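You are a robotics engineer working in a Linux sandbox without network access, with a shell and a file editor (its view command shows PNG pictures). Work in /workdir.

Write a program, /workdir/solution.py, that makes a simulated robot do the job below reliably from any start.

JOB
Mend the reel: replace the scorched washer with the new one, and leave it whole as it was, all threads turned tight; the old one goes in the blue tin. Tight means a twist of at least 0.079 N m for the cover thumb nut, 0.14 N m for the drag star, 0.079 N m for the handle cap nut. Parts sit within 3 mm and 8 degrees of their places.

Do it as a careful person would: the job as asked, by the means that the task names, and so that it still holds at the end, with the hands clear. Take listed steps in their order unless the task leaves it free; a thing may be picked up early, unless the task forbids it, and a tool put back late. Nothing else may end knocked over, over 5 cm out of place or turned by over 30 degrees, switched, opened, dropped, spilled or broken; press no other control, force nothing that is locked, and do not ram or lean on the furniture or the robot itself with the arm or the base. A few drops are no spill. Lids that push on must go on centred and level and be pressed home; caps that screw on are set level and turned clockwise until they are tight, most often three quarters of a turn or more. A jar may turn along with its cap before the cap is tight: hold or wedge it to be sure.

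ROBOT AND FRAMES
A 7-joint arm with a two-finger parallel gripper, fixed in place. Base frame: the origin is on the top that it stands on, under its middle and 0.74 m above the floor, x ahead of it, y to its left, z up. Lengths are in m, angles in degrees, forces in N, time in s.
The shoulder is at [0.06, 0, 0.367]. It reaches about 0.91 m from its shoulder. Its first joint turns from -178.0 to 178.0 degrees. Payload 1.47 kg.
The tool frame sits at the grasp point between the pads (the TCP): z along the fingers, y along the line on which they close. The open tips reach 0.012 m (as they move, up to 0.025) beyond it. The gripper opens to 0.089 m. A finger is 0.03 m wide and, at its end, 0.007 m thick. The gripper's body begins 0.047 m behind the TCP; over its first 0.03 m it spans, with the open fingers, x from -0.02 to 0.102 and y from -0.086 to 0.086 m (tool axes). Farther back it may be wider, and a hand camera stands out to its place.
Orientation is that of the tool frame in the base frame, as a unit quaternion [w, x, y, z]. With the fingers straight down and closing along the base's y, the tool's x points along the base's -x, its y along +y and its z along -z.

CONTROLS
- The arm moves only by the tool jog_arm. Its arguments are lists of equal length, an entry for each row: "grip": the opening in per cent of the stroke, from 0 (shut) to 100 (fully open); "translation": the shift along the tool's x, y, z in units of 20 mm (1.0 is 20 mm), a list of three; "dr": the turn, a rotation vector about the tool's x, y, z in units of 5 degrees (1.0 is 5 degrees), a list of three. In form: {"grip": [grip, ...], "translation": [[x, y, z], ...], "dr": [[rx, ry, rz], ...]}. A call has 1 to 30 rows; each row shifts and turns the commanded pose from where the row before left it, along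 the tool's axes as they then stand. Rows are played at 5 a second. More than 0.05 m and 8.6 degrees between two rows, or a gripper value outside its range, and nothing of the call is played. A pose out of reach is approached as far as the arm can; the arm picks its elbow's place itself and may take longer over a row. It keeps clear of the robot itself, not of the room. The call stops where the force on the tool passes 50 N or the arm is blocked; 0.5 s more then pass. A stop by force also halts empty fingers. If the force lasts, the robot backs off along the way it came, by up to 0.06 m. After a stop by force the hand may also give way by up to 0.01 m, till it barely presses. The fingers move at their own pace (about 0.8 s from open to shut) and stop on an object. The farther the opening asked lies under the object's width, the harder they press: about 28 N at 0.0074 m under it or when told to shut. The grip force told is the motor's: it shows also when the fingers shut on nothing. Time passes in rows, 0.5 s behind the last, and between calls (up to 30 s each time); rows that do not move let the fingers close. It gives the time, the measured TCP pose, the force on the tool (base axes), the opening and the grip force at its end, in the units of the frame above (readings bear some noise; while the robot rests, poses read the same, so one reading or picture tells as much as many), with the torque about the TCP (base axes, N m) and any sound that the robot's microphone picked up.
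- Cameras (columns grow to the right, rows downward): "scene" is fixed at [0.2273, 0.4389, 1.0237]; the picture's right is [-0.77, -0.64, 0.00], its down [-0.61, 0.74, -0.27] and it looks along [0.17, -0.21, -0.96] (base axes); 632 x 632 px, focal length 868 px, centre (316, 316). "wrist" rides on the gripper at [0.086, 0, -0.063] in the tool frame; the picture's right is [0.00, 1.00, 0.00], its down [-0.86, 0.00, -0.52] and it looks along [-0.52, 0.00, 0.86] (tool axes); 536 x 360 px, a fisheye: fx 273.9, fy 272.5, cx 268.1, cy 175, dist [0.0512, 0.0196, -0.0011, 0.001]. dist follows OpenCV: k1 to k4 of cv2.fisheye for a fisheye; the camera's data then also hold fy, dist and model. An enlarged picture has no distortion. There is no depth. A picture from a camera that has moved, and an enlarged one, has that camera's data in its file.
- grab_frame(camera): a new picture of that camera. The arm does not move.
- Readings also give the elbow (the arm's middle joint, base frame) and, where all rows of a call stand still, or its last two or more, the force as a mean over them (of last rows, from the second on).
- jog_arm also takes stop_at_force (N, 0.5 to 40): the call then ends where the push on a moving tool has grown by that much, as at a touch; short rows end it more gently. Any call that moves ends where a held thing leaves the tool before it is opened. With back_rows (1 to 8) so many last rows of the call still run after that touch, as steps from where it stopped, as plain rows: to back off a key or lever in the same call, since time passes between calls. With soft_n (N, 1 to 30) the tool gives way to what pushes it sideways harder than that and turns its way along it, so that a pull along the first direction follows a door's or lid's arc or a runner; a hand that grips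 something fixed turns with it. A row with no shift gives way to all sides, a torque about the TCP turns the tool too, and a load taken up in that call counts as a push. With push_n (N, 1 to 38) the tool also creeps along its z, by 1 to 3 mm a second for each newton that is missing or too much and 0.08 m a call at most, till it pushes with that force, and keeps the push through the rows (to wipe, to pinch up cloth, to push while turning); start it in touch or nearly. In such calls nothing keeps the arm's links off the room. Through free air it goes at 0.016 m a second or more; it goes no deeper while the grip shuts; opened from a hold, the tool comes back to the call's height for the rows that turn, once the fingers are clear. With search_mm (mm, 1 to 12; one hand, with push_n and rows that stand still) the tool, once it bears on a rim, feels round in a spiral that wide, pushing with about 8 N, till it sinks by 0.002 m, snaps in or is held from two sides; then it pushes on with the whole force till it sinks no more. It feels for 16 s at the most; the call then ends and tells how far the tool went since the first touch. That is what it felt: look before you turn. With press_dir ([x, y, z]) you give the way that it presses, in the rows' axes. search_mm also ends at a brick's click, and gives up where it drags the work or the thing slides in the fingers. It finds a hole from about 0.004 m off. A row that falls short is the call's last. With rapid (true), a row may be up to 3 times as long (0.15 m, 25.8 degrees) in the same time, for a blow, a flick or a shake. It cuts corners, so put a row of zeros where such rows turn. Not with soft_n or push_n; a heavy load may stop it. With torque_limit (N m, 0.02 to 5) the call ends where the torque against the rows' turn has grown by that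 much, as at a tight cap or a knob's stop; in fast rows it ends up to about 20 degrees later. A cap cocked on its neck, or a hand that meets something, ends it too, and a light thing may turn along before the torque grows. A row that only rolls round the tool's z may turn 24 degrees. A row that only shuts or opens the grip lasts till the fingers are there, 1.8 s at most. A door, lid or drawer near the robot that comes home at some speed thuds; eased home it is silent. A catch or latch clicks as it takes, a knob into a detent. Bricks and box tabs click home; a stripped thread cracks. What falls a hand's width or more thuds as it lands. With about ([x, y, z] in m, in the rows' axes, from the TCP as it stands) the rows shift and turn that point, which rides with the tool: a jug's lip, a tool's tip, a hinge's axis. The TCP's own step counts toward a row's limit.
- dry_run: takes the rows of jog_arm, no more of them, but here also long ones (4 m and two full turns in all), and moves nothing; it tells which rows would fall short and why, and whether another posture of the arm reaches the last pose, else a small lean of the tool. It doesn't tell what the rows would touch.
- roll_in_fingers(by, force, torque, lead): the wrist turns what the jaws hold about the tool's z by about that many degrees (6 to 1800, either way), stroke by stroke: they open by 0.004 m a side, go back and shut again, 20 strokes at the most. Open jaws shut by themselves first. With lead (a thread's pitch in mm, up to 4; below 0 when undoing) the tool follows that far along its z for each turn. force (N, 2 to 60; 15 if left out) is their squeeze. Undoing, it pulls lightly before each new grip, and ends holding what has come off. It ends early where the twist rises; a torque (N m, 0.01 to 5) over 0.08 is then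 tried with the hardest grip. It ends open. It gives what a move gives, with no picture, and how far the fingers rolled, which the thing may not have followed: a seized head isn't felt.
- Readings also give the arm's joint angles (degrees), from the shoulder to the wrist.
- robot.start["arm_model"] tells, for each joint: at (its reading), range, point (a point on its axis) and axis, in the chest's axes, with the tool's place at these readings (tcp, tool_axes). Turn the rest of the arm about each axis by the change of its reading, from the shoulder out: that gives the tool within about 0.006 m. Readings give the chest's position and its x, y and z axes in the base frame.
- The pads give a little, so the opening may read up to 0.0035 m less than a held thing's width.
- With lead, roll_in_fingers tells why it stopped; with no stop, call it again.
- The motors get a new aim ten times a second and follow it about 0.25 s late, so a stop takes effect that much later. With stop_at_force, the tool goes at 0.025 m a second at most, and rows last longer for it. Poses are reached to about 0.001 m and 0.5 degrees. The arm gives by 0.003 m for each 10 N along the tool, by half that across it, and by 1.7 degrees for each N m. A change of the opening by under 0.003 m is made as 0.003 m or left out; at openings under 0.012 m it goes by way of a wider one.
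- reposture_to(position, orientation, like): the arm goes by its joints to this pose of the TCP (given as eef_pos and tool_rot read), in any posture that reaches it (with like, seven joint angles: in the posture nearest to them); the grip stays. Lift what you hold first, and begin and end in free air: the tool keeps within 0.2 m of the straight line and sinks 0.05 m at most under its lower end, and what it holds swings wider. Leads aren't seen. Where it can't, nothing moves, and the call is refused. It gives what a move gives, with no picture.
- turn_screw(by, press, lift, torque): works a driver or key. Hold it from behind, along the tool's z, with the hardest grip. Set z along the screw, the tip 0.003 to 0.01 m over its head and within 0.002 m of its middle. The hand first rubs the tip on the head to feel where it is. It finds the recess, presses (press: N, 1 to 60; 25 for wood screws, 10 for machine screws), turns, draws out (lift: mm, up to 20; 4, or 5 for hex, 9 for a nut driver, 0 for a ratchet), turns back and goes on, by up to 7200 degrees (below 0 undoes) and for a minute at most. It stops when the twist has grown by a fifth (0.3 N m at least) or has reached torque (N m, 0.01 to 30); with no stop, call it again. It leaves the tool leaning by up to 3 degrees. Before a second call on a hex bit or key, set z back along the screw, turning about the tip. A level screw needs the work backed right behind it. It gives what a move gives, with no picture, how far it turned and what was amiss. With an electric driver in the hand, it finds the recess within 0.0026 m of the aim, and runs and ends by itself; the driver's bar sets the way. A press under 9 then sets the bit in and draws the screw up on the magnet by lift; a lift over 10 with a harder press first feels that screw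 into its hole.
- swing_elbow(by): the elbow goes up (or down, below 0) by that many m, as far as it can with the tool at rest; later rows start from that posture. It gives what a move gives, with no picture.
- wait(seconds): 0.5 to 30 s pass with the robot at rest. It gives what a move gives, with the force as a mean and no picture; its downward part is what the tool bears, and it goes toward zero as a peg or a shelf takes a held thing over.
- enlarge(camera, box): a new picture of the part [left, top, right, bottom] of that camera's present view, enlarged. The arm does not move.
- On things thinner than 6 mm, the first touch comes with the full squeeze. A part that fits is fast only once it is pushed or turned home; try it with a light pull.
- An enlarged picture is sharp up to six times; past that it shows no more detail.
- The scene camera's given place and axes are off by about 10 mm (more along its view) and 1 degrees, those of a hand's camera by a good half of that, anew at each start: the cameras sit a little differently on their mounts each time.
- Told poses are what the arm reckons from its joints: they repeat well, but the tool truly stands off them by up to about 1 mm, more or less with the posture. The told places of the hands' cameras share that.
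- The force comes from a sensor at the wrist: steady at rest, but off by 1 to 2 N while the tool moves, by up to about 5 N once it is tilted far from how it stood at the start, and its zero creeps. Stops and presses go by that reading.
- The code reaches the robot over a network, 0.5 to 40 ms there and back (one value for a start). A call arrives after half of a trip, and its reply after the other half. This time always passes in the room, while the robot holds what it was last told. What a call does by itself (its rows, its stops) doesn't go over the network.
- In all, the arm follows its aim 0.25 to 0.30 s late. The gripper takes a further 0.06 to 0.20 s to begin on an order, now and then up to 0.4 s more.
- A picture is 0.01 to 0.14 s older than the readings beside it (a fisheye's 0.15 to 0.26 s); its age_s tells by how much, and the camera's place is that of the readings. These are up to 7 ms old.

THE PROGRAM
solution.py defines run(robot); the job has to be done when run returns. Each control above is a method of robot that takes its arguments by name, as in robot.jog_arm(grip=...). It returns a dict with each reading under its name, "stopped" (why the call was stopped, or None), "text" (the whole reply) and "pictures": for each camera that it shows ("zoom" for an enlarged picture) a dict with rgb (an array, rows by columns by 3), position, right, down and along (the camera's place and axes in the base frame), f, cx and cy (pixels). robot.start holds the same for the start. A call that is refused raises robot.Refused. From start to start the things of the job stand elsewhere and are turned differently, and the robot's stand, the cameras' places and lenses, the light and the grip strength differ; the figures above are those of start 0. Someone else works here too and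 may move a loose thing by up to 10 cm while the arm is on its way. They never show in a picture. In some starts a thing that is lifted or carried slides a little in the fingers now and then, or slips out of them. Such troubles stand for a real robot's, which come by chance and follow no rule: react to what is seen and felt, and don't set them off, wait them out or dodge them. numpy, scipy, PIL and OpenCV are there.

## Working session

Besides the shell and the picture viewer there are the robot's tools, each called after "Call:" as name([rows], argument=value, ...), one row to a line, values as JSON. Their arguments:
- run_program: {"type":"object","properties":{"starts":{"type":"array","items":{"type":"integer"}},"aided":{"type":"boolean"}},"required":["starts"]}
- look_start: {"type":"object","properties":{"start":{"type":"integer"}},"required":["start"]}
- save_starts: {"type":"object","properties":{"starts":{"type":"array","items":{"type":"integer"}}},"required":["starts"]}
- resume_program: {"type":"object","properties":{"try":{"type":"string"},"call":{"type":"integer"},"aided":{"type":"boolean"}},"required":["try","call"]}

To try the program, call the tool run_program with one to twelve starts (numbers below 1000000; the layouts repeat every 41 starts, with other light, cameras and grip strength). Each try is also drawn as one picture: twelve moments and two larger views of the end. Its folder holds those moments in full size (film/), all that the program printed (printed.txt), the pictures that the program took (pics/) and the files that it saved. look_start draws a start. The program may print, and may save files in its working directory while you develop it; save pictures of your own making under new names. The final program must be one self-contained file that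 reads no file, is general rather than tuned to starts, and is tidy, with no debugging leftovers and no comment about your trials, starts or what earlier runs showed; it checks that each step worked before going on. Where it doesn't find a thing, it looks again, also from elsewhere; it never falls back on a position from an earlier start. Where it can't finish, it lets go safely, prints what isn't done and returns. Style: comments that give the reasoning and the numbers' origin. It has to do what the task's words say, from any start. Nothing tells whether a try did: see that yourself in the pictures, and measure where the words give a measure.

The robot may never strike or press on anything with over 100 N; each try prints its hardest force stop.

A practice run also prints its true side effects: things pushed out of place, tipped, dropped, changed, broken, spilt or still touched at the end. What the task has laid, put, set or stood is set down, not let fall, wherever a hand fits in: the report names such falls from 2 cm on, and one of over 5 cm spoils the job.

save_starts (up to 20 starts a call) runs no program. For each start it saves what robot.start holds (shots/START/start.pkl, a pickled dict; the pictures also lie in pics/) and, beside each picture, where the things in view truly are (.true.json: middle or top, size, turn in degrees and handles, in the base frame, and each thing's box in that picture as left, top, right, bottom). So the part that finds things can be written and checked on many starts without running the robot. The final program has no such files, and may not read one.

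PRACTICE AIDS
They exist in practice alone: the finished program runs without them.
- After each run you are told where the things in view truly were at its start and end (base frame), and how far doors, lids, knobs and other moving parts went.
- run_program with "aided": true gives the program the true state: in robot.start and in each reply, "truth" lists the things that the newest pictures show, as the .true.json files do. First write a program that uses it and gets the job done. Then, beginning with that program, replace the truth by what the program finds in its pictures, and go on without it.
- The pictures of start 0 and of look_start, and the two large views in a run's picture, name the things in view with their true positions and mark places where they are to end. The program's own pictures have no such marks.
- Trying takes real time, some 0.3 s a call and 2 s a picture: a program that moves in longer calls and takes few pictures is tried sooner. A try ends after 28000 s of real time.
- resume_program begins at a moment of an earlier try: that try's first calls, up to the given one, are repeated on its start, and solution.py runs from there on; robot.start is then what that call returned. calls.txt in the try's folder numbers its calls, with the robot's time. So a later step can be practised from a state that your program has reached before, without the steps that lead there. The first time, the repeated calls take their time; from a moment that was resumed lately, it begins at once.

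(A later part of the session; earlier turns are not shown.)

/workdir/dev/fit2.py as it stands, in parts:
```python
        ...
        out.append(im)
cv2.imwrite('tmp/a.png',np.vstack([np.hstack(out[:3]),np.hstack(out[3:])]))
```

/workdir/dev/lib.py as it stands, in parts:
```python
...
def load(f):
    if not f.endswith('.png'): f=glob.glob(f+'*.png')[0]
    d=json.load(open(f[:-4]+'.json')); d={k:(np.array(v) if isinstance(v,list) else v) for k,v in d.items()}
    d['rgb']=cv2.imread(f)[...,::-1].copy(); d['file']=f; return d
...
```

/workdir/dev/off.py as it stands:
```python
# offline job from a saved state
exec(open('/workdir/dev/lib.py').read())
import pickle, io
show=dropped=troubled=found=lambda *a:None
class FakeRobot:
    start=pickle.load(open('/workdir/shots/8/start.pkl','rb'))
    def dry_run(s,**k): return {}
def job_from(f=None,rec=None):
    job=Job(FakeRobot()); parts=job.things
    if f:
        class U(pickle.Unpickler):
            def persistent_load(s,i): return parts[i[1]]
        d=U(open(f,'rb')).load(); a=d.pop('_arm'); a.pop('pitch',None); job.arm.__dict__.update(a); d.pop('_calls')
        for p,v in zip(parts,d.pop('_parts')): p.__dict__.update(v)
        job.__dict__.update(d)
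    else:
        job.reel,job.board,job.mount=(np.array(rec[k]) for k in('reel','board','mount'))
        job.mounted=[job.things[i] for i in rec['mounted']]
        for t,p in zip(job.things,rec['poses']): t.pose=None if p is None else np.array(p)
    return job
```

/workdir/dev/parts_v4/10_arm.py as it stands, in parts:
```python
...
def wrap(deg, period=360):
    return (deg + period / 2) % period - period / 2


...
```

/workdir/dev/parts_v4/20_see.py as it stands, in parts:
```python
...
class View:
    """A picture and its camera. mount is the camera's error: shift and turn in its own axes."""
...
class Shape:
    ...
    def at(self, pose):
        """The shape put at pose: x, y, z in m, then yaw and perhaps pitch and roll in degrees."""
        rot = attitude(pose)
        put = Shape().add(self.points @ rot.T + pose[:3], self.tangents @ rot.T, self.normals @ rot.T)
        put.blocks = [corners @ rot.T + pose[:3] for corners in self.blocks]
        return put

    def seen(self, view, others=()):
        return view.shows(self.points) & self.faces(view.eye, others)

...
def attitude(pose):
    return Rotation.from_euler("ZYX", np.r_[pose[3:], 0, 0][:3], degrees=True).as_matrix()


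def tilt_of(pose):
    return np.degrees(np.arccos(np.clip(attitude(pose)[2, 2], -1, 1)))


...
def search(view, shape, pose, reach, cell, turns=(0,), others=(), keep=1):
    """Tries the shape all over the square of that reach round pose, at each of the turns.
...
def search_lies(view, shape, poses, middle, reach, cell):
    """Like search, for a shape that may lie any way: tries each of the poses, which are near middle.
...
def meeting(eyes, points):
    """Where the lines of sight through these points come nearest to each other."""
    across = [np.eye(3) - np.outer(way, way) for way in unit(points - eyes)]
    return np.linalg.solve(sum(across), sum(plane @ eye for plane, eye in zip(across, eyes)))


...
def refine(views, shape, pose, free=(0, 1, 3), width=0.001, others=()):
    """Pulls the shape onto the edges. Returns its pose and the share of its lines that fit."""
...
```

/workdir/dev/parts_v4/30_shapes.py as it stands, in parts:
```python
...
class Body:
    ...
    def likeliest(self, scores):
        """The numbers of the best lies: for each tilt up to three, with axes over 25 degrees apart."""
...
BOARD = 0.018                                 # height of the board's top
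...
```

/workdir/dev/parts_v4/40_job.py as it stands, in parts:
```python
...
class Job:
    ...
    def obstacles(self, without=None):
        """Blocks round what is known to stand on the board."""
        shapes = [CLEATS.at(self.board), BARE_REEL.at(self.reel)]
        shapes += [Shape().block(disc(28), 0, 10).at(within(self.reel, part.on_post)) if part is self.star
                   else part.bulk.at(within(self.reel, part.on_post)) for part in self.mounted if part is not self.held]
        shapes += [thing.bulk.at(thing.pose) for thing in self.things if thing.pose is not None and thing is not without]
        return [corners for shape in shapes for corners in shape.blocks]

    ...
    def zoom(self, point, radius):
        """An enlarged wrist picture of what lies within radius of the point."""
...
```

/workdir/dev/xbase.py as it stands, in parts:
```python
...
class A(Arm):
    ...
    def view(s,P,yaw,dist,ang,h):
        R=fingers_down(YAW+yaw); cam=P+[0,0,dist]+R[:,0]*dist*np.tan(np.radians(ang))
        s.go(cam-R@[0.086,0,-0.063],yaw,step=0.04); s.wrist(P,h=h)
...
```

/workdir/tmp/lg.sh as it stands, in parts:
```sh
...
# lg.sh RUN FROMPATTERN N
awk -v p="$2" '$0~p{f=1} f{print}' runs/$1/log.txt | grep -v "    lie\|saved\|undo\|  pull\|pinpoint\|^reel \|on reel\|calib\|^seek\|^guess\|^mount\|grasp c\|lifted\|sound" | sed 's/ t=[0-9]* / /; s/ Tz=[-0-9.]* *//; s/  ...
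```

```bash
cd /workdir && cat > tmp/falls.py <<'E'
import sys,re,glob
for d in sorted(glob.glob(f'/workdir/runs/{sys.argv[1]}_start*'),key=lambda s:int(s.split('start')[1])):
    out=[]; cur=None
    for l in open(d+'/log.txt'):
        l=l.strip()
        if l.startswith('=='): cur=None
        if l.startswith('!! DROP'):
            m=re.match(r'!! DROP (.*) at .* c=(\d+)',l)
            if cur is None: cur=[f"{m.group(1).split()[-1] if 'cap' not in m.group(1) else 'cap'}@{m.group(2)}:"]; out.append(cur)
            else: cur.append('DROP')
        elif cur is None and (l.startswith('!! TROUBLE') or l.startswith('FOUND')): cur=['other:']; out.append(cur)
        if cur is None: continue
        if l.startswith('FOUND'):
            m=re.search(r'\[(.*?)\] tilt (\d+)',l); x,y,z=map(float,m.group(1).split()); cur.append(f"({x:.0f},{y:.0f},{z:.0f})t{m.group(2)}")
        elif l.startswith('!! TROUBLE') and 'slipped' not in l:
            cur.append('!'+next((k for k in('reach','not close','not found','upright','get at','met something','fell back','stuck','no room') if k in l),l[11:50]))
        elif l.startswith('comb'): cur.append('c')
    print(d.split('/')[-1])
    for c in out:
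        s=' '.join(c); s=re.sub(r'(?:\bc )+',lambda m:f"c{len(m.group(0))//2} ",s+' '); print('   ',s[:int(sys.argv[2]) if len(sys.argv)>2 else 170])
E
python3 tmp/falls.py 034
```

```text
034_start0
    cap@100: c1 (62,-70,24)t2 
    handle@123: !fell back 
    star@193: c9 (12,-41,111)t1 (258,44,23)t0 
    sleeve@302: c5 (89,27,30)t1 
    nut@398: c1 (57,58,24)t1 
    nut@453: c1 (-30,-88,25)t2 
    cover@475: c22 !not found c22 !not found c5 !reach c20 !not found c23 !not found c8 !reach c23 !not found c22 !not found c13 !reach 
034_start1
    cap@110: c1 (167,-109,45)t132 !not close (169,-114,43)t108 !not close !reach !reach !reach !reach !reach !reach !reach 
034_start2
    cap@105: c1 (79,-103,25)t91 (79,-144,24)t2 
    handle@159: c1 (47,-93,28)t82 (-51,-112,38)t1 
    star@250: c2 (96,42,23)t1 
    sleeve@286: c1 (200,35,25)t90 (-69,-142,30)t0 
    nut@377: c9 (11,45,112)t2 (-133,-41,23)t175 (268,43,24)t1 
    nut@561: c1 (23,-131,26)t90 (-137,-140,24)t1 
    cover@614: c22 !not found c6 !reach c18 !reach c20 !not found c6 !reach c7 !reach c7 !reach c7 !reach !reach 
034_start3
    cap@108: c1 (58,-32,26)t91 !get at (58,-32,26)t92 !get at (58,-32,25)t91 !get at (58,-32,26)t91 !get at (58,-32,26)t92 !get at (58,-32,25)t92 !get at (58,-32,26)t91 !get 
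034_start4
    cap@101: c1 (76,-94,24)t179 (-110,-147,24)t178 c1 (-106,-163,25)t90 (81,-111,24)t2 
    handle@239: c1 (-29,-96,28)t82 (-129,-107,39)t0 
    star@337: c5 (37,-33,111)t180 (220,-33,23)t180 (158,-28,22)t180 (194,15,22)t180 (196,15,23)t179 (153,-27,22)t179 !upright (194,14,23)t180 (196,15,22)t179 (195,15,23)t180 
034_start5
    cap@101: c1 (64,-78,25)t2 
    handle@123: c1 (27,-134,28)t82 (93,-100,39)t0 
    star@218: c6 (20,-40,111)t1 (268,45,23)t1 
    sleeve@310: c3 (113,38,25)t90 (-38,-130,30)t0 
    nut@413: c1 (64,-78,24)t1 
    nut@466: c1 (5,-110,24)t1 
034_start6
    cap@101: c1 (61,-70,22)t177 c1 (114,-129,26)t90 !reach !reach !reach !reach !reach !reach !reach !reach !reach 
034_start7
    cap@107: c1 (55,-46,26)t91 (323,50,26)t90 (79,-144,24)t1 
    handle@200: c8 (38,-44,127)t1 (-115,-106,39)t1 
    star@343: c3 !reach c1 !reach c1 !reach c1 !reach c3 !reach c2 !reach c1 !reach c3 !reach c1 !reach 
034_start9
    cap@100: c1 (56,-59,23)t177 (194,-23,25)t90 (76,-117,23)t177 (-95,-148,26)t90 (77,-105,25)t3 
    handle@272: c1 (49,-126,28)t83 !not close (48,-127,29)t82 (287,9,29)t82 (-10,-119,39)t0 
    star@458: c2 (87,15,30)t165 (262,14,23)t179 (280,31,23)t180 (263,13,23)t179 (286,20,23)t179 (285,19,23)t179 !upright (280,42,23)t180 (280,25,23)t179 (269,43,23)t180 (148,
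034_start10
    cap@108: c1 (61,-59,26)t90 (208,-159,25)t90 (82,-110,24)t2 
    handle@211: c10 (47,-43,127)t0 (-109,-106,39)t1 
    star@373: c1 (18,-106,23)t1 
    sleeve@395: c2 !reach !reach c3 (118,49,31)t0 
    nut@495: c7 (-10,35,113)t1 (209,62,24)t1 
    nut@632: c1 (-25,-77,24)t2 
034_start11
    cap@102: !fell back 
    handle@143: c8 (36,-48,127)t0 (282,63,39)t0 
    star@282: c1 (69,-66,23)t1 
    sleeve@305: c1 (105,57,24)t88 (45,-137,30)t1 
    nut@393: c1 (79,63,24)t1 
    nut@448: c1 (-36,-114,23)t175 (-60,-110,26)t92 (-36,-138,22)t175 (-85,-142,22)t173 (-86,-143,22)t175 (-86,-144,23)t176 !upright (-66,-110,25)t91 (-35,-138,21)t175 (-87,-1
    cover@834: c22 !not found c9 !reach c13 !reach c8 !reach c10 !reach c19 !reach c7 !reach c10 !reach c19 !reach 
034_start12
    cap@101: c1 (82,-72,25)t179 c1 (-92,-170,26)t88 (75,-124,23)t176 (-121,-117,25)t90 (83,-114,23)t177 (-123,-119,25)t90 !upright c1 (70,-52,24)t2 
    handle@341: c5 (75,-87,28)t82 (86,-106,38)t0 
    star@454: c1 (21,-82,31)t164 (-117,-124,23)t180 (-129,-123,22)t179 (-122,-125,23)t180 (-68,-123,23)t179 (-87,-123,23)t179 !upright (-123,-117,22)t179 (-68,-124,22)t179 (-
```

```bash
cd /workdir && cat > solution.py <<'E'
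def run(robot):
    s=robot.start
    print(' | '.join(l for l in s['text'].split('\n') if not l.startswith(('chest','ft_','wrist_t','finger','width','t:'))))
E
echo; awk '/FOUND cover thumb nut c=4[5-9]/{f=1} f{print}' runs/034_start11/log.txt | grep -v "saved\|sound" | awk '/lie/{if($3>0.5) print; next} {print}' | sed 's/ t=[0-9]* / /; s/ e=.* w=/ w=/; s/ F=.*//; s/ base \[.*//; s/  */ /g' | head -50
```

```text
FOUND cover thumb nut c=459 [ -35.889 -114.397 22.593] tilt 175
 way 288 [-83.518 -54.715 -0. ] span 0.0156 release 38
 fetch c=466 p=(-36.4,-126.6) tip=19.5 w=15.1
 stand 0.025 60 38 None [ -73.402 -126.45 47.292]
 stood -0.7 c=497 p=(-76.7,-124.1) foot=26.4 w=15.1
 lie 0.38 0.62 172 tilt 92 z 17 clash 0.00
 lie 0.27 0.61 164 tilt 93 z 19 clash 0.00
FOUND cover thumb nut c=511 [ -60.346 -110.015 25.561] tilt 92
 way 25 [62.896 1.759 -0. ] span 0.0156 release -62
 fetch c=518 p=(-66.8,-115.6) tip=21.0 w=16.1
 stand 0.025 -30 -62 None [ -25.723 -142.708 43.831]
 stood 0.7 c=529 p=(-29.4,-141.5) foot=24.0 w=16.1
 lie 0.56 0.55 149 tilt 0 z 18 clash 0.00
 lie 0.43 0.52 189 tilt 175 z 15 clash 0.00
FOUND cover thumb nut c=543 [ -36.288 -137.959 21.611] tilt 175
 way 373 [56.126 0.313 0. ] span 0.0156 release 2
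 fetch c=550 p=(-46.0,-145.6) tip=19.4 w=15.1
 stand 0.025 -30 2 -56 [ -96.413 -136.301 47.539]
 stood -3.0 c=561 p=(-99.7,-133.2) foot=28.2 w=15.1
 lie 0.57 0.57 161 tilt 2 z 17 clash 0.00
 lie 0.48 0.52 136 tilt 35 z 15 clash 0.00
 lie 0.42 0.53 188 tilt 173 z 14 clash 0.00
FOUND cover thumb nut c=575 [ -85.194 -142.359 21.521] tilt 173
 way 373 [51.361 2.441 0. ] span 0.0156 release 2
 fetch c=582 p=(-83.9,-135.2) tip=18.7 w=15.6
 stand 0.025 -30 2 -56 [ -79.818 -145.557 48.257]
 stood -3.0 c=593 p=(-83.1,-143.0) foot=29.1 w=15.6
 lie 0.57 0.54 145 tilt 2 z 17 clash 0.00
 lie 0.44 0.55 151 tilt 33 z 14 clash 0.00
 lie 0.42 0.51 176 tilt 175 z 15 clash 0.00
FOUND cover thumb nut c=607 [ -86.434 -143.298 22.041] tilt 175
 way 374 [68.991 -0.256 0. ] span 0.0156 release 2
 fetch c=614 p=(-93.2,-151.5) tip=19.1 w=15.6
 stand 0.025 -30 2 -56 [ -96.425 -136.323 47.501]
 stood -3.0 c=626 p=(-99.4,-133.7) foot=28.6 w=15.6
 lie 0.55 0.59 177 tilt 1 z 17 clash 0.00
 lie 0.48 0.53 145 tilt 37 z 15 clash 0.00
 lie 0.44 0.54 151 tilt 33 z 14 clash 0.00
 lie 0.44 0.53 187 tilt 176 z 16 clash 0.00
 lie 0.31 0.51 114 tilt 94 z 15 clash 0.00
FOUND cover thumb nut c=640 [ -86.3 -143.763 22.542] tilt 176
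 way 288 [-113.759 -54.156 -0. ] span 0.0156 release 38
 way 295 [-113.759 -49.156 0. ] span 0.0156 release 38
 fetch c=648 p=(-93.7,-152.0) tip=21.1 w=16.1
 stand 0.025 60 38 None [ -73.398 -126.503 47.292]
 stood -0.5 c=679 p=(-76.7,-124.2) foot=26.9 w=16.1
 !! TROUBLE the cover thumb nut could not be set upright c=685 p=(-0.4,0.3) tip=355.3 w=24.8
 lie 0.41 0.63 173 tilt 91 z 17 clash 0.00
 lie 0.26 0.63 172 tilt 91 z 17 clash 0.00
FOUND cover thumb nut c=694 [ -66.469 -110.212 25.494] tilt 91
```

Call:
resume_program(try="034_start6", call=175)

```text
start 6: the program ran to its end; ended at 373 s after 0 calls; force stops 0; side effects: rl cap is still touched; picture: runs/035_start6/film.png
truly, at the start (base frame, m): new washer middle [0.283, 0.269, 0.033], turned -135.0 degrees; reel side cover middle [0.484, 0.307, 0.103], turned -135.0 degrees; drag sleeve middle [0.465, 0.288, 0.112], turned -135.0 degrees; reel handle middle [0.453, 0.276, 0.159], turned -135.0 degrees; cover thumb nut middle [0.475, 0.348, 0.112], turned -135.0 degrees; cover thumb nut middle [0.525, 0.298, 0.112], turned -135.0 degrees; drag star middle [0.465, 0.288, 0.129], turned -135.0 degrees; handle cap nut middle [0.465, 0.288, 0.151], turned -135.0 degrees; tin top [0.191, 0.177, 0.022], turned -135.0 degrees; reel leaflet middle [0.63, 0.11, 0.133], turned -137.0 degrees; trolling reel frame middle [0.486, 0.306, 0.086], turned -135.0 degrees; reel project board middle [0.456, 0.336, 0.018], turned -135.0 degrees; blue tin middle [0.191, 0.177, 0.029], turned -135.0 degrees
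truly, at the end (base frame, m): new washer middle [0.283, 0.269, 0.033], turned -135.0 degrees; reel side cover middle [0.484, 0.307, 0.103], turned -134.0 degrees; drag sleeve middle [0.465, 0.289, 0.112], turned -134.0 degrees; reel handle middle [0.453, 0.276, 0.159], turned -134.0 degrees; cover thumb nut middle [0.474, 0.348, 0.112], turned -134.0 degrees; cover thumb nut middle [0.525, 0.298, 0.112], turned -134.0 degrees; drag star middle [0.465, 0.288, 0.129], turned -134.0 degrees; handle cap nut middle [0.331, 0.355, 0.054], turned 136.0 degrees; reel project board middle [0.456, 0.336, 0.018], turned -135.0 degrees; trolling reel frame middle [0.485, 0.306, 0.086], turned -134.0 degrees; blue tin middle [0.191, 0.177, 0.029], turned -135.0 degrees; reel leaflet middle [0.63, 0.11, 0.133], turned -137.0 degrees
eef_pos: [0.3178, 0.3514, 0.0714] | tool_rot: [-0.065, 0.851, 0.111, 0.509] | joint angles: [105.5, 60.5, -15.5, 137.4, 68.3, -52.9, 23.2] | elbow: [-0.001, 0.2738, 0.4672] | out of reach, approached as far as the arm can: row 7 (row 7: the arm would meet the robot's body; short by 0.004 m and 0.0 degrees) | joints allow a turn about the tool's z of: [0.0, -10.0]
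```

Call:
resume_program(try="034_start1", call=157)

```text
start 1: the program ran to its end; ended at 326 s after 0 calls; force stops 0; side effects: rl cap on the floor; picture: runs/036_start1/film.png
truly, at the start (base frame, m): new washer middle [0.233, -0.247, 0.033], turned 135.0 degrees; reel side cover middle [0.272, -0.449, 0.103], turned 135.0 degrees; reel handle middle [0.241, -0.418, 0.159], turned 135.0 degrees; cover thumb nut middle [0.313, -0.439, 0.112], turned 135.0 degrees; cover thumb nut middle [0.263, -0.49, 0.112], turned 135.0 degrees; drag star middle [0.253, -0.43, 0.129], turned 135.0 degrees; handle cap nut middle [0.253, -0.43, 0.151], turned 135.0 degrees; tin top [0.141, -0.156, 0.022], turned 135.0 degrees; trolling reel frame middle [0.271, -0.45, 0.086], turned 135.0 degrees; reel project board middle [0.301, -0.421, 0.018], turned 135.0 degrees; reel leaflet middle [0.125, -0.649, 0.133], turned 138.0 degrees
truly, at the end (base frame, m): new washer middle [0.233, -0.247, 0.033], turned 135.0 degrees; reel side cover middle [0.272, -0.449, 0.103], turned 135.0 degrees; reel handle middle [0.242, -0.418, 0.159], turned 135.0 degrees; cover thumb nut middle [0.313, -0.439, 0.112], turned 135.0 degrees; cover thumb nut middle [0.263, -0.49, 0.112], turned 135.0 degrees; drag star middle [0.253, -0.43, 0.129], turned 135.0 degrees; handle cap nut middle [0.766, -0.468, -0.732], turned 121.0 degrees; tin top [0.142, -0.156, 0.022], turned 135.0 degrees; trolling reel frame middle [0.271, -0.45, 0.086], turned 135.0 degrees; reel project board middle [0.301, -0.421, 0.018], turned 135.0 degrees; blue tin middle [0.142, -0.156, 0.029], turned 135.0 degrees; reel leaflet middle [0.125, -0.649, 0.133], turned 138.0 degrees
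eef_pos: [0.2498, -0.292, 0.1758] | tool_rot: [0.007, 0.914, 0.406, 0.0] | joint angles: [-175.3, -65.7, 89.6, 130.4, -108.5, -74.5, 8.7] | elbow: [0.33, -0.0309, 0.488] | out of reach, approached as far as the arm can: row 19 (row 19: joint 1 at its end (1 is at the shoulder); short by 0.006 m and 5.0 degrees) | joints allow a turn about the tool's z of: [170.0, -180.0]
```

Call:
resume_program(try="034_start7", call=373)

```text
start 7: the program ran to its end; ended at 930 s after 0 calls; force stops 0; side effects: none; picture: runs/037_start7/film.png
truly, at the start (base frame, m): new washer middle [0.269, -0.283, 0.033], turned 135.0 degrees; reel side cover middle [0.308, -0.484, 0.103], turned 135.0 degrees; reel handle middle [0.277, -0.453, 0.159], turned 135.0 degrees; cover thumb nut middle [0.349, -0.474, 0.112], turned 135.0 degrees; cover thumb nut middle [0.298, -0.525, 0.112], turned 135.0 degrees; drag star middle [0.289, -0.465, 0.129], turned 135.0 degrees; handle cap nut middle [0.289, -0.465, 0.151], turned 135.0 degrees; tin top [0.177, -0.191, 0.022], turned 135.0 degrees; trolling reel frame middle [0.306, -0.486, 0.086], turned 135.0 degrees; blue tin middle [0.177, -0.191, 0.029], turned 135.0 degrees; reel project board middle [0.336, -0.456, 0.018], turned 135.0 degrees
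truly, at the end (base frame, m): new washer middle [0.269, -0.283, 0.033], turned 135.0 degrees; reel side cover middle [0.308, -0.483, 0.103], turned 134.0 degrees; drag sleeve middle [0.29, -0.464, 0.112], turned 134.0 degrees; reel handle middle [0.464, -0.491, 0.039], turned 133.0 degrees; cover thumb nut middle [0.349, -0.474, 0.112], turned 134.0 degrees; cover thumb nut middle [0.297, -0.524, 0.112], turned 134.0 degrees; drag star middle [0.289, -0.464, 0.135], turned 136.0 degrees; handle cap nut middle [0.355, -0.326, 0.025], turned -92.0 degrees; tin top [0.177, -0.191, 0.022], turned 135.0 degrees; trolling reel frame middle [0.307, -0.485, 0.086], turned 134.0 degrees; reel project board middle [0.336, -0.456, 0.018], turned 135.0 degrees; blue tin middle [0.177, -0.191, 0.029], turned 135.0 degrees; reel leaflet middle [0.152, -0.715, 0.133], turned 137.0 degrees
eef_pos: [0.2999, -0.3395, 0.1579] | tool_rot: [0.0, 0.608, 0.794, -0.003] | joint angles: [-175.3, -14.3, 122.0, 139.3, 21.0, 34.7, -175.1] | elbow: [0.163, -0.0359, 0.644] | out of reach, approached as far as the arm can: row 5 (row 5: joint 1, 7 at its end (1 is at the shoulder); short by 0.03 m and 0.0 degrees) | joints allow a turn about the tool's z of: [360.0, 0.0]
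```

```bash
cd /workdir && nproc && cat > dev/ds.py <<'E'
# collects examine cases from runs: candidates with features
exec(open('/workdir/dev/off.py').read())
note=lambda *a:None
from multiprocessing import Pool
cv2.setNumThreads(1)
def cases(pat):
    out=[]
    for d in sorted(glob.glob(f'/workdir/runs/{pat}')):
        n=0; zs=sorted(int(os.path.basename(f).split('_')[0]) for f in glob.glob(d+'/pics/*zoom.png'))
        for l in open(d+'/log.txt'):
            if l.startswith('=='): n=0
            m=re.match(r'FOUND (.*) c=(\d+) .* tilt (\d+) base \[(.*)\]',l)
            if m and os.path.exists(f'{d}/state_f{m.group(2)}.pkl'):
                n+=1
                if n>(3 if 'star' in l or d.endswith('start3') else 8): continue
                c=int(m.group(2)); out.append((d,c,m.group(1),int(m.group(3)),[z for z in zs if z<=c+1][-3:],np.array(m.group(4).split(),float)))
    return out
def setup(case):
    d,c,name,tilt,ps,mid=case; job=job_from(f'{d}/state_f{c}.pkl'); part=[t for t in job.things if t.name==name and getattr(t,'astray',0)][0]
    views=[View(load(f'{d}/pics/{p:03d}_zoom.png'),job.mount) for p in ps]
    z=0.106 if mid[2]>.09 else BOARD
    return job,part,views,np.r_[mid[:2]+.002,z]
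def feats(case):
    job,part,views,spot=setup(case); body=part.body; middle=spot+[0,0,.01]
    reach, cell = 0.013 + 0.15 * body.radius, max(0.0004, body.radius / 60)
    others = [c for c in job.obstacles(part) if np.linalg.norm(c.mean(0) - spot) < 0.15]
    lies = body.lies + np.r_[spot, 0, 0, 0]
    scores, places = zip(*(search_lies(view, body.shape, lies, middle, reach, cell) for view in views)); out=[]
    for index in body.likeliest(sum(scores)):
        pose = lies[index] + np.r_[meeting(np.array([view.eye for view in views]), np.array(places)[:, index]) - middle, 0, 0, 0]
        for width in (0.002, 0.001): pose, _ = refine(views, body.shape, pose, range(6), width, others)
        rs=[refine([view], body.shape, pose, (0, 1), 0.0018, others) for view in views]; put=body.shape.at(pose)
        out.append(dict(pose=pose,poses=[r[0] for r in rs],score=sum(scores)[index]/3,fit=np.mean([r[1] for r in rs]),n=sum(put.seen(v,others).sum() for v in views),tilt=tilt_of(pose),gap=(np.concatenate(put.blocks)[:,2].min()-spot[2])*1e3))
    return case,out
if __name__=='__main__':
    cs=cases(sys.argv[1]); print(len(cs))
    with Pool(4) as p: R=p.map(feats,cs,1)
    pickle.dump(R,open(sys.argv[2],'wb'))
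E
ls runs/034_start11/pics | grep zoom.png | awk -F_ '$1>500&&$1<550' | tr '\n' ' '; export OMP_NUM_THREADS=1 OPENBLAS_NUM_THREADS=1; time python3 dev/ds.py '034_*' tmp/ds34.pkl
```

```text
2
508_zoom.png 510_zoom.png 512_zoom.png 515_zoom.png 96
real	5m25.375s
user	10m30.453s
sys	0m10.613s
```

```bash
cd /workdir && awk '$1>=500 && $1<=546' runs/034_start11/calls.txt | grep enlarge | tr '\n' ';'; echo; grep -c enlarge runs/034_start11/calls.txt; ls runs/034_start11/pics | grep -c zoom.png;  ls runs/034_start11/pics | grep zoom.png | sort -n | head -12 | tr '\n' ' '; grep enlarge runs/034_start11/calls.txt | head -12 | cut -d' ' -f1 | tr '\n' ' '
```

```text
507 1198.6 s enlarge;509 1202.2 s enlarge;511 1207.0 s enlarge;539 1263.0 s enlarge;541 1266.7 s enlarge;543 1271.9 s enlarge;
608
608
005_zoom.png 008_zoom.png 010_zoom.png 013_zoom.png 015_zoom.png 018_zoom.png 020_zoom.png 023_zoom.png 025_zoom.png 028_zoom.png 030_zoom.png 033_zoom.png 4 6 8 10 12 14 16 18 20 22 24 26 
```

```bash
cd /workdir && python3 - <<'E'
t=open('dev/ds.py').read()
t=t.replace("        for l in open(d+'/log.txt'):","        es=[int(l.split()[0]) for l in open(d+'/calls.txt') if 'enlarge' in l]\n        for l in open(d+'/log.txt'):")
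t=t.replace("[z for z in zs if z<=c+1][-3:]","[z for z,e in zip(zs,es) if e<=c][-3:]").replace("Pool(4)","Pool(2)")
open('dev/ds.py','w').write(t)
E
export OMP_NUM_THREADS=1 OPENBLAS_NUM_THREADS=1; python3 dev/ds.py '034_*' tmp/ds34.pkl && cat > dev/ds2.py <<'E'
exec(open('/workdir/dev/ds.py').read().split("if __name__")[0])
R=pickle.load(open('tmp/ds34.pkl','rb')); ims=[]
for i,(case,out) in enumerate(R):
    if 'handle'==case[2]: continue
    d,c,name,tilt,ps,mid=case; im=cv2.imread(f'{d}/pics/{ps[1]:03d}_zoom.png'); h=im.shape[0]; k=h//5 if 'star' not in name else h//8
    im=cv2.resize(im[k:-k,k:-k],(140,140),interpolation=cv2.INTER_AREA); im=np.clip(im*1.3,0,255).astype(np.uint8); cv2.putText(im,f'{i}:{tilt}',(2,13),0,.5,(0,255,255),1); ims.append(im)
while len(ims)%11: ims.append(ims[0]*0)
cv2.imwrite('tmp/a.png',np.vstack([np.hstack(ims[i:i+11]) for i in range(0,len(ims),11)]))
E
python3 dev/ds2.py
```

```text
96
```

View /workdir/tmp/a.png

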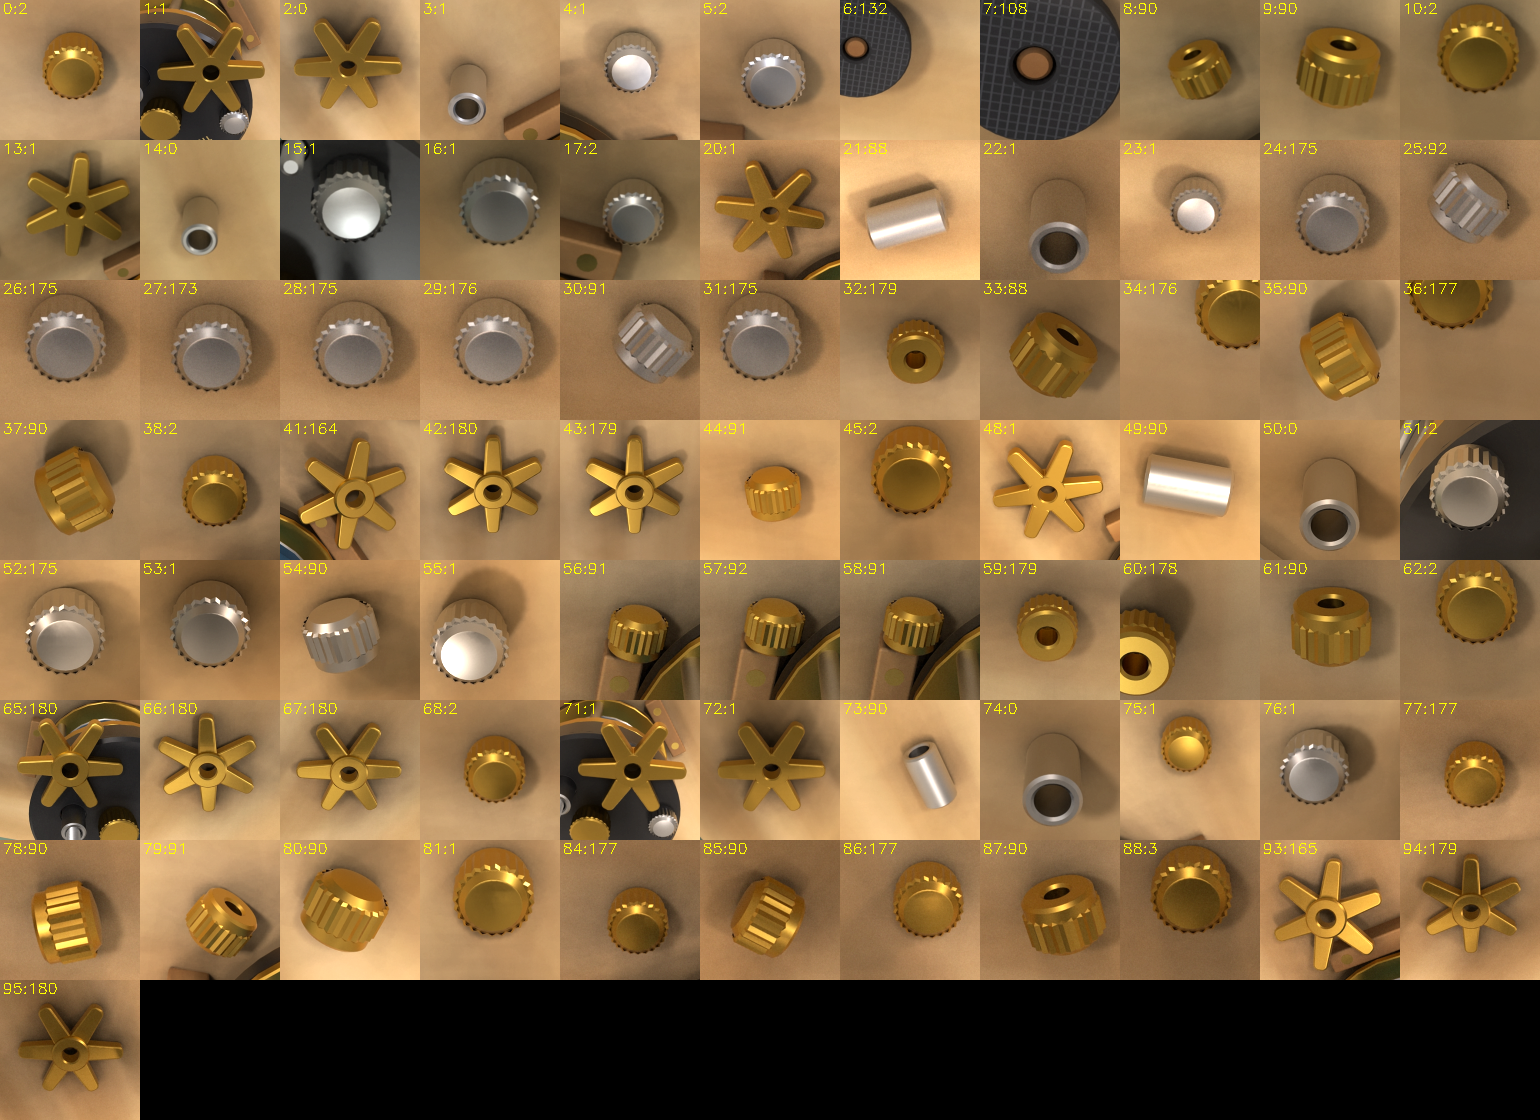

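```bash
cd /workdir && cat > dev/ds3.py <<'E'
exec(open('/workdir/dev/ds.py').read().split("if __name__")[0])
R=pickle.load(open('tmp/ds34.pkl','rb'))
UP={24,26,27,28,29,31,34,36,52,77,84,86}; NONE={6,7}
def evaluate(f,verbose=False):
    M={}
    for i,(case,out) in enumerate(R):
        if i in NONE:
            if verbose: print('none',i,[(round(o['fit'],2),round(o['score'],2),round(o['gap'])) for o in sorted(out,key=f)[::-1][:3]])
            continue
        t=0 if i in UP else case[3]; name=case[2].split()[-1]
        per=180 if name=='sleeve' else 360
        ok=[o for o in out if abs(abs(wrap(o['tilt'],per))-abs(wrap(t,per)))<9]
        if not ok: print('no cand',i); continue
        b=max(ok,key=f); ax=attitude(b['pose'])[:,2]
        bad=[o for o in out if (abs(attitude(o['pose'])[:,2]@ax) if per==180 else attitude(o['pose'])[:,2]@ax)<0.95]
        w=max(bad,key=f); M.setdefault(name,[]).append((round(f(b)-f(w),2),i,t,round(w['tilt']),round(b['fit'],2),round(b['score'],2),round(b['gap'],1)))
    for k,v in M.items():
        print('  ',k,len(v),[(float(a),i,t,w) for a,i,t,w,*_ in sorted(v)[:4]], 'minfit',min(x[4] for x in v),'minscore',min(x[5] for x in v),'gap',np.percentile([x[6] for x in v],[0,10,50,90,100]) if verbose else '')
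if __name__=='__main__':
  for name,f in (('fit',lambda o:o['fit']),('fit+score',lambda o:o['fit']+o['score']),('fit+.5score',lambda o:o['fit']+.5*o['score']),
    ('+gap',lambda o:o['fit']+.5*o['score']-.02*min(4,abs(o['gap']))),('+gap+n',lambda o:o['fit']+.5*o['score']-.02*min(4,abs(o['gap']))+.15*np.log(o['n']))):
    print(name); evaluate(f,name=='fit')
E
python3 dev/ds3.py
```

```text
fit
none 6 [(np.float64(0.58), np.float64(0.42), 7), (np.float64(0.52), np.float64(0.29), 5), (np.float64(0.51), np.float64(0.32), 4)]
none 7 [(np.float64(0.49), np.float64(0.31), 15), (np.float64(0.47), np.float64(0.29), 22), (np.float64(0.47), np.float64(0.34), 16)]
   nut 52 [(0.0, 84, 0, 32), (0.02, 31, 0, 34), (0.03, 38, 2, 32), (0.03, 81, 1, 176)] minfit 0.52 minscore 0.32 gap [-1.3  -1.1  -0.55 -0.1   0.5 ]
   star 16 [(-0.02, 95, 180, 1), (-0.01, 41, 164, 16), (-0.0, 66, 180, 2), (0.01, 94, 179, 1)] minfit 0.56 minscore 0.31 gap [-0.6  -0.4   0.05  0.65  1.1 ]
   sleeve 8 [(0.07, 21, 88, 57), (0.21, 22, 1, 33), (0.28, 74, 0, 33), (0.32, 73, 90, 58)] minfit 0.44 minscore 0.45 gap [-1.8  -0.89 -0.3   0.42  0.7 ]
   handle 18 [(0.27, 19, 0, 80), (0.31, 40, 0, 87), (0.34, 18, 0, 77), (0.38, 12, 1, 84)] minfit 0.59 minscore 0.62 gap [-1.   -0.72 -0.2   0.1   0.5 ]
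fit+score
   nut 52 [(0.03, 33, 88, 47), (0.08, 25, 92, 47), (0.08, 76, 1, 32), (0.09, 30, 91, 48)] minfit 0.52 minscore 0.38 gap 
   star 16 [(-0.04, 94, 179, 1), (-0.03, 66, 180, 2), (-0.02, 65, 180, 0), (-0.02, 95, 180, 1)] minfit 0.56 minscore 0.55 gap 
   sleeve 8 [(0.19, 21, 88, 57), (0.32, 22, 1, 33), (0.43, 74, 0, 33), (0.49, 3, 1, 33)] minfit 0.44 minscore 0.45 gap 
   handle 18 [(0.71, 18, 0, 77), (0.71, 19, 0, 79), (0.72, 92, 0, 81), (0.75, 83, 1, 78)] minfit 0.59 minscore 0.62 gap 
fit+.5score
   nut 52 [(0.06, 84, 0, 32), (0.07, 31, 0, 34), (0.08, 24, 0, 34), (0.08, 38, 2, 47)] minfit 0.52 minscore 0.38 gap 
   star 16 [(-0.02, 41, 164, 16), (-0.02, 66, 180, 2), (-0.02, 95, 180, 1), (-0.01, 94, 179, 1)] minfit 0.56 minscore 0.55 gap 
   sleeve 8 [(0.13, 21, 88, 57), (0.27, 22, 1, 33), (0.35, 74, 0, 33), (0.43, 3, 1, 33)] minfit 0.44 minscore 0.45 gap 
   handle 18 [(0.5, 19, 0, 80), (0.52, 18, 0, 77), (0.54, 40, 0, 87), (0.58, 92, 0, 81)] minfit 0.59 minscore 0.62 gap 
+gap
   nut 52 [(0.09, 84, 0, 32), (0.1, 38, 2, 32), (0.11, 87, 90, 7), (0.12, 76, 1, 32)] minfit 0.52 minscore 0.38 gap 
   star 16 [(-0.03, 41, 164, 16), (0.01, 93, 165, 17), (0.03, 94, 179, 1), (0.04, 95, 180, 1)] minfit 0.56 minscore 0.55 gap 
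   sleeve 8 [(0.18, 21, 88, 57), (0.31, 22, 1, 33), (0.4, 74, 0, 33), (0.48, 50, 0, 35)] minfit 0.44 minscore 0.45 gap 
   handle 18 [(0.53, 19, 0, 80), (0.57, 40, 0, 87), (0.6, 18, 0, 77), (0.62, 12, 1, 82)] minfit 0.59 minscore 0.62 gap 
+gap+n
   nut 52 [(0.07, 84, 0, 173), (0.09, 86, 0, 175), (0.1, 24, 0, 176), (0.1, 38, 2, 32)] minfit 0.52 minscore 0.38 gap 
   star 16 [(0.01, 41, 164, 16), (0.05, 93, 165, 17), (0.07, 94, 179, 1), (0.08, 95, 180, 1)] minfit 0.56 minscore 0.55 gap 
   sleeve 8 [(0.16, 21, 88, 57), (0.33, 22, 1, 33), (0.41, 74, 0, 33), (0.47, 50, 0, 35)] minfit 0.44 minscore 0.45 gap 
   handle 18 [(0.58, 19, 0, 80), (0.61, 40, 0, 87), (0.66, 18, 0, 77), (0.67, 12, 1, 82)] minfit 0.59 minscore 0.62 gap 
```

```bash
cd /workdir && ls dev dev/parts tmp && wc -l dev/parts/* && cat dev/parts/00_head* dev/parts/10_arm*
```

```text
dev:
base.py
debug.py
ds.py
ds2.py
ds3.py
e1.py
e2.py
e3.py
e4.py
e5.py
e6.py
e7.py
e8.py
e9.py
fit1.py
fit2.py
lib.py
off.py
parts
parts_v1
parts_v2
parts_v3
parts_v4
r1.py
r2.py
r3.py
r4.py
r5.py
r6.py
r7.py
t1.py
t2.py
t3.py
t4.py
t5.py
vis0.py
x1.py
xbase.py

dev/parts:
00_head.py
10_arm.py
20_see.py
30_shapes.py
40_job.py
50_find.py
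60_hold.py
65_fallen.py
68_whole.py
70_run.py

tmp:
a.png
d1.py
d2.py
d3.py
d4.py
d5.py
d6.py
d7.py
ds34.pkl
e1.py
e2.py
e3.py
falls.py
h0.png
h00.png
h01.png
h02.png
h1.png
h2.png
h3.png
h900.png
h901.png
h902.png
hpose.npy
last.sh
lay.py
lg.sh
mk.py
mkx.sh
mont.py
ov.py
ov0.png
ov1.png
sub.py
t1.py
   16 dev/parts/00_head.py
  161 dev/parts/10_arm.py
  284 dev/parts/20_see.py
  241 dev/parts/30_shapes.py
  243 dev/parts/40_job.py
  108 dev/parts/50_find.py
  411 dev/parts/60_hold.py
  231 dev/parts/65_fallen.py
   49 dev/parts/68_whole.py
   14 dev/parts/70_run.py
 1758 total
"""Mends the reel: takes it apart down to the drag washer, swaps that, and builds it up again."""

import re
import time
from collections import namedtuple
from functools import lru_cache
from itertools import product

import cv2
import numpy as np
from scipy.fft import fft2, ifft2, next_fast_len
from scipy.optimize import least_squares
from scipy.spatial import ConvexHull
from scipy.spatial.transform import Rotation


# ----------------------------------------------------------------------------------------------
# Moving the arm
# ----------------------------------------------------------------------------------------------

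def about_z(deg):
    c, s = np.cos(np.radians(deg)), np.sin(np.radians(deg))
    return np.array([[c, -s, 0], [s, c, 0], [0, 0, 1.0]])


def fingers_down(yaw, pitch=0.0, roll=0.0):
    """Tool axes with the fingers down and the tool's x, the camera's side, at yaw; pitch lowers that side."""
    return Rotation.from_euler("ZYX", [yaw, pitch, roll + 180], degrees=True).as_matrix()


# With the fingers straight down the arm reaches from NEAR to FAR, measured from its first joint.
# Any nearer, the elbow is folded to its stop and the wrist meets the shoulder.
PIVOT, NEAR, FAR = np.array([0.06, 0]), 0.275, 0.69


def radius_of(pos):
    return np.linalg.norm(np.asarray(pos)[..., :2] - PIVOT, axis=-1)


def yaw_of(rot):
    return np.degrees(np.arctan2(rot[1, 0], rot[0, 0]))


def wrap(deg, period=360):
    return (deg + period / 2) % period - period / 2


def tip_reach(width):
    """How far the finger tips stand beyond the TCP: they swing on arcs as the jaws close."""
    return float(np.interp(width, [0, .018, .036, .0527, .0887], [.0245, .0256, .025, .0228, .0125]))


Row = namedtuple("Row", "shift turn opening pos rot yaw")


class Arm:
    """jog_arm takes steps only, so this keeps book of the commanded pose and steers it to goals."""

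    STROKE = 0.0888      # opening at grip 100
    GRAIN = 0.005        # rows are played to this many units (0.1 mm, 0.025 degrees)

    def __init__(self, robot):
        self.robot = robot
        self.now = robot.start
        self.pos, self.rot = self.measured()
        self.yaw = yaw_of(self.rot)      # counted on past 180 degrees, as the wrist has end stops
        self.opening = self.now["width"]
        self.near, self.tilt = NEAR, (0, 0)

    def axes(self, pos, yaw, tilt=None):
        """Close to the robot the hand leans, so that the wrist, 0.25 m behind the TCP, stays out."""
        tilt = self.tilt if tilt is None else tilt
        x, y = (pos[:2] - PIVOT) / radius_of(pos)
        lean = 0.0 if any(tilt) else max(0.0, self.near - radius_of(pos)) / 0.25
        return Rotation.from_rotvec([-y * lean, x * lean, 0]).as_matrix() @ fingers_down(yaw, *tilt)

    def measured(self):
        w, x, y, z = self.now["tool_rot"]
        return np.array(self.now["eef_pos"], float), Rotation.from_quat([x, y, z, w]).as_matrix()

    @property
    def width(self):
        return self.now["width"]

    @property
    def force(self):
        return np.array(self.now["ft_force"], float)

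    @property
    def twist(self):
        return self.now["wrist_torque"][2]

    def call(self, name, **args):
        reply = getattr(self.robot, name)(**args)
        if "eef_pos" in reply:
            self.now = reply
        return reply

    def _rows(self, goals, step):
        """Rows through the goals (position, yaw, opening), and the pose that each row leaves.

        Each row is rounded as the robot will play it and the next makes up for that, so that
        many small rows don't drift."""
        pos, rot, yaw, rows = self.pos, self.rot, self.yaw, []
        for goal, goal_yaw, opening in goals:
            way, angle = np.linalg.norm(goal - pos), abs(goal_yaw - yaw)
            tilt = np.degrees(np.arccos(min(1.0, rot[:, 2] @ self.axes(goal, goal_yaw)[:, 2])))
            # A row that only rolls may turn 24 degrees, any other 8.6: here 6 in yaw and 6 in tilt.
            rolls = np.hypot(*rot[:2, 2]) < 4e-4 and tilt < 0.05 and way < 0.0018 * np.ceil(angle / 23.5)
            count = int(np.ceil(max(1, way / step - 1e-6, angle / (23.5 if rolls else 6), tilt / 5)))
            for aim, yaw in zip(np.linspace(pos, goal, count + 1)[1:], np.linspace(yaw, goal_yaw, count + 1)[1:]):
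                shift = rot.T @ (aim - pos) / 0.02
                turn = np.degrees(Rotation.from_matrix(rot.T @ self.axes(aim, yaw)).as_rotvec()) / 5
                turn = turn * [0, 0, 1] if rolls else turn / max(1, np.linalg.norm(turn) / 1.7)
                shift, turn = (np.round(v / self.GRAIN) * self.GRAIN for v in (shift, turn))
                pos = pos + rot @ shift * 0.02
                rot = rot @ Rotation.from_rotvec(np.radians(turn * 5)).as_matrix()
                rows.append(Row(shift, turn, opening, pos, rot, yaw))
        return rows

    def follow(self, goals, step=0.03, **options):
        """Plays the rows; returns why the robot stopped short, or None."""
        rows = self._rows(goals, step)
        for first in range(0, len(rows), 30):
            part = rows[first:first + 30]
            reply = self.call("jog_arm", grip=[min(100.0, 100 * row.opening / self.STROKE) for row in part],
                              translation=[row.shift.tolist() for row in part],
                              dr=[row.turn.tolist() for row in part], **options)
            if reply["stopped"]:
                self._after_stop(part, reply["stopped"])
                return reply["stopped"]
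            self.opening, self.pos, self.rot, self.yaw = part[-1][2:]
            if np.linalg.norm(self.measured()[0] - self.pos) > 0.008:
                self._after_stop(part, "")
                return "the pose is out of reach"
        return None

    def _after_stop(self, rows, why):
        """After a stop that was asked for the command stays on its line, else it is the true pose."""
        pos, rot = self.measured()
        number = re.search(r"row (\d+)", why)
        index = min(int(number.group(1)), len(rows)) - 1 if number else len(rows) - 1
        row, start = rows[index], rows[index - 1].pos if index else self.pos
        self.opening, self.yaw = row.opening, row.yaw + wrap(yaw_of(rot) - row.yaw)
        if "row's line" not in why:
            self.pos, self.rot = pos, rot
            return
        line = row.pos - start
        self.pos = start + line * ((pos - start) @ line) / (line @ line) if line @ line > 1e-7 else start
        if np.abs(row.turn).max() < 0.02:
            self.yaw = row.yaw
        self.rot = about_z(self.yaw - row.yaw) @ row.rot

    def move(self, pos=None, yaw=None, opening=None, dz=0.0, step=0.03, **options):
        pos = (self.pos if pos is None else np.array(pos, float)) + [0, 0, dz]
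        goal = (pos, self.yaw if yaw is None else yaw, self.opening if opening is None else opening)
        return self.follow([goal], step, **options)

    def reaches(self, pos, yaw, tilt=(0, 0)):
        """Asks whether the hand can go over that pose, tilt there and come down, with 5 mm to spare."""
        at, rot, shifts, turns = self.pos, self.rot, [], []
        over = np.r_[pos[:2], pos[2] + 0.12]
        for aim, axes in (((at + over) / 2, fingers_down((self.yaw + yaw) / 2)), (over, self.axes(over, yaw, (0, 0))),
                          (over, self.axes(over, yaw, tilt)), (pos - [0, 0, 0.005], self.axes(pos, yaw, tilt))):
            shifts.append((rot.T @ (aim - at) / 0.02).tolist())
            turns.append((np.degrees(Rotation.from_matrix(rot.T @ axes).as_rotvec()) / 5).tolist())
            at, rot = aim, axes
        return not self.robot.dry_run(grip=[60] * 4, translation=shifts, dr=turns).get("would fall short")

    def reposture(self, pos, yaw):
        """Goes by the joints, into the plain posture: elbow up, wrist in the middle of its range."""
        x, y, z, w = Rotation.from_matrix(fingers_down(yaw)).as_quat()
        reply = self.call("reposture_to", position=[float(v) for v in pos], orientation=[w, x, y, z],
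                          like=[float(yaw), 0, 0, 110, 0, 70, 0])
        self.pos, self.rot = self.measured() if reply["stopped"] else (np.array(pos, float), fingers_down(yaw))
        self.yaw = yaw + wrap(yaw_of(self.rot) - yaw)
        return reply["stopped"]
```

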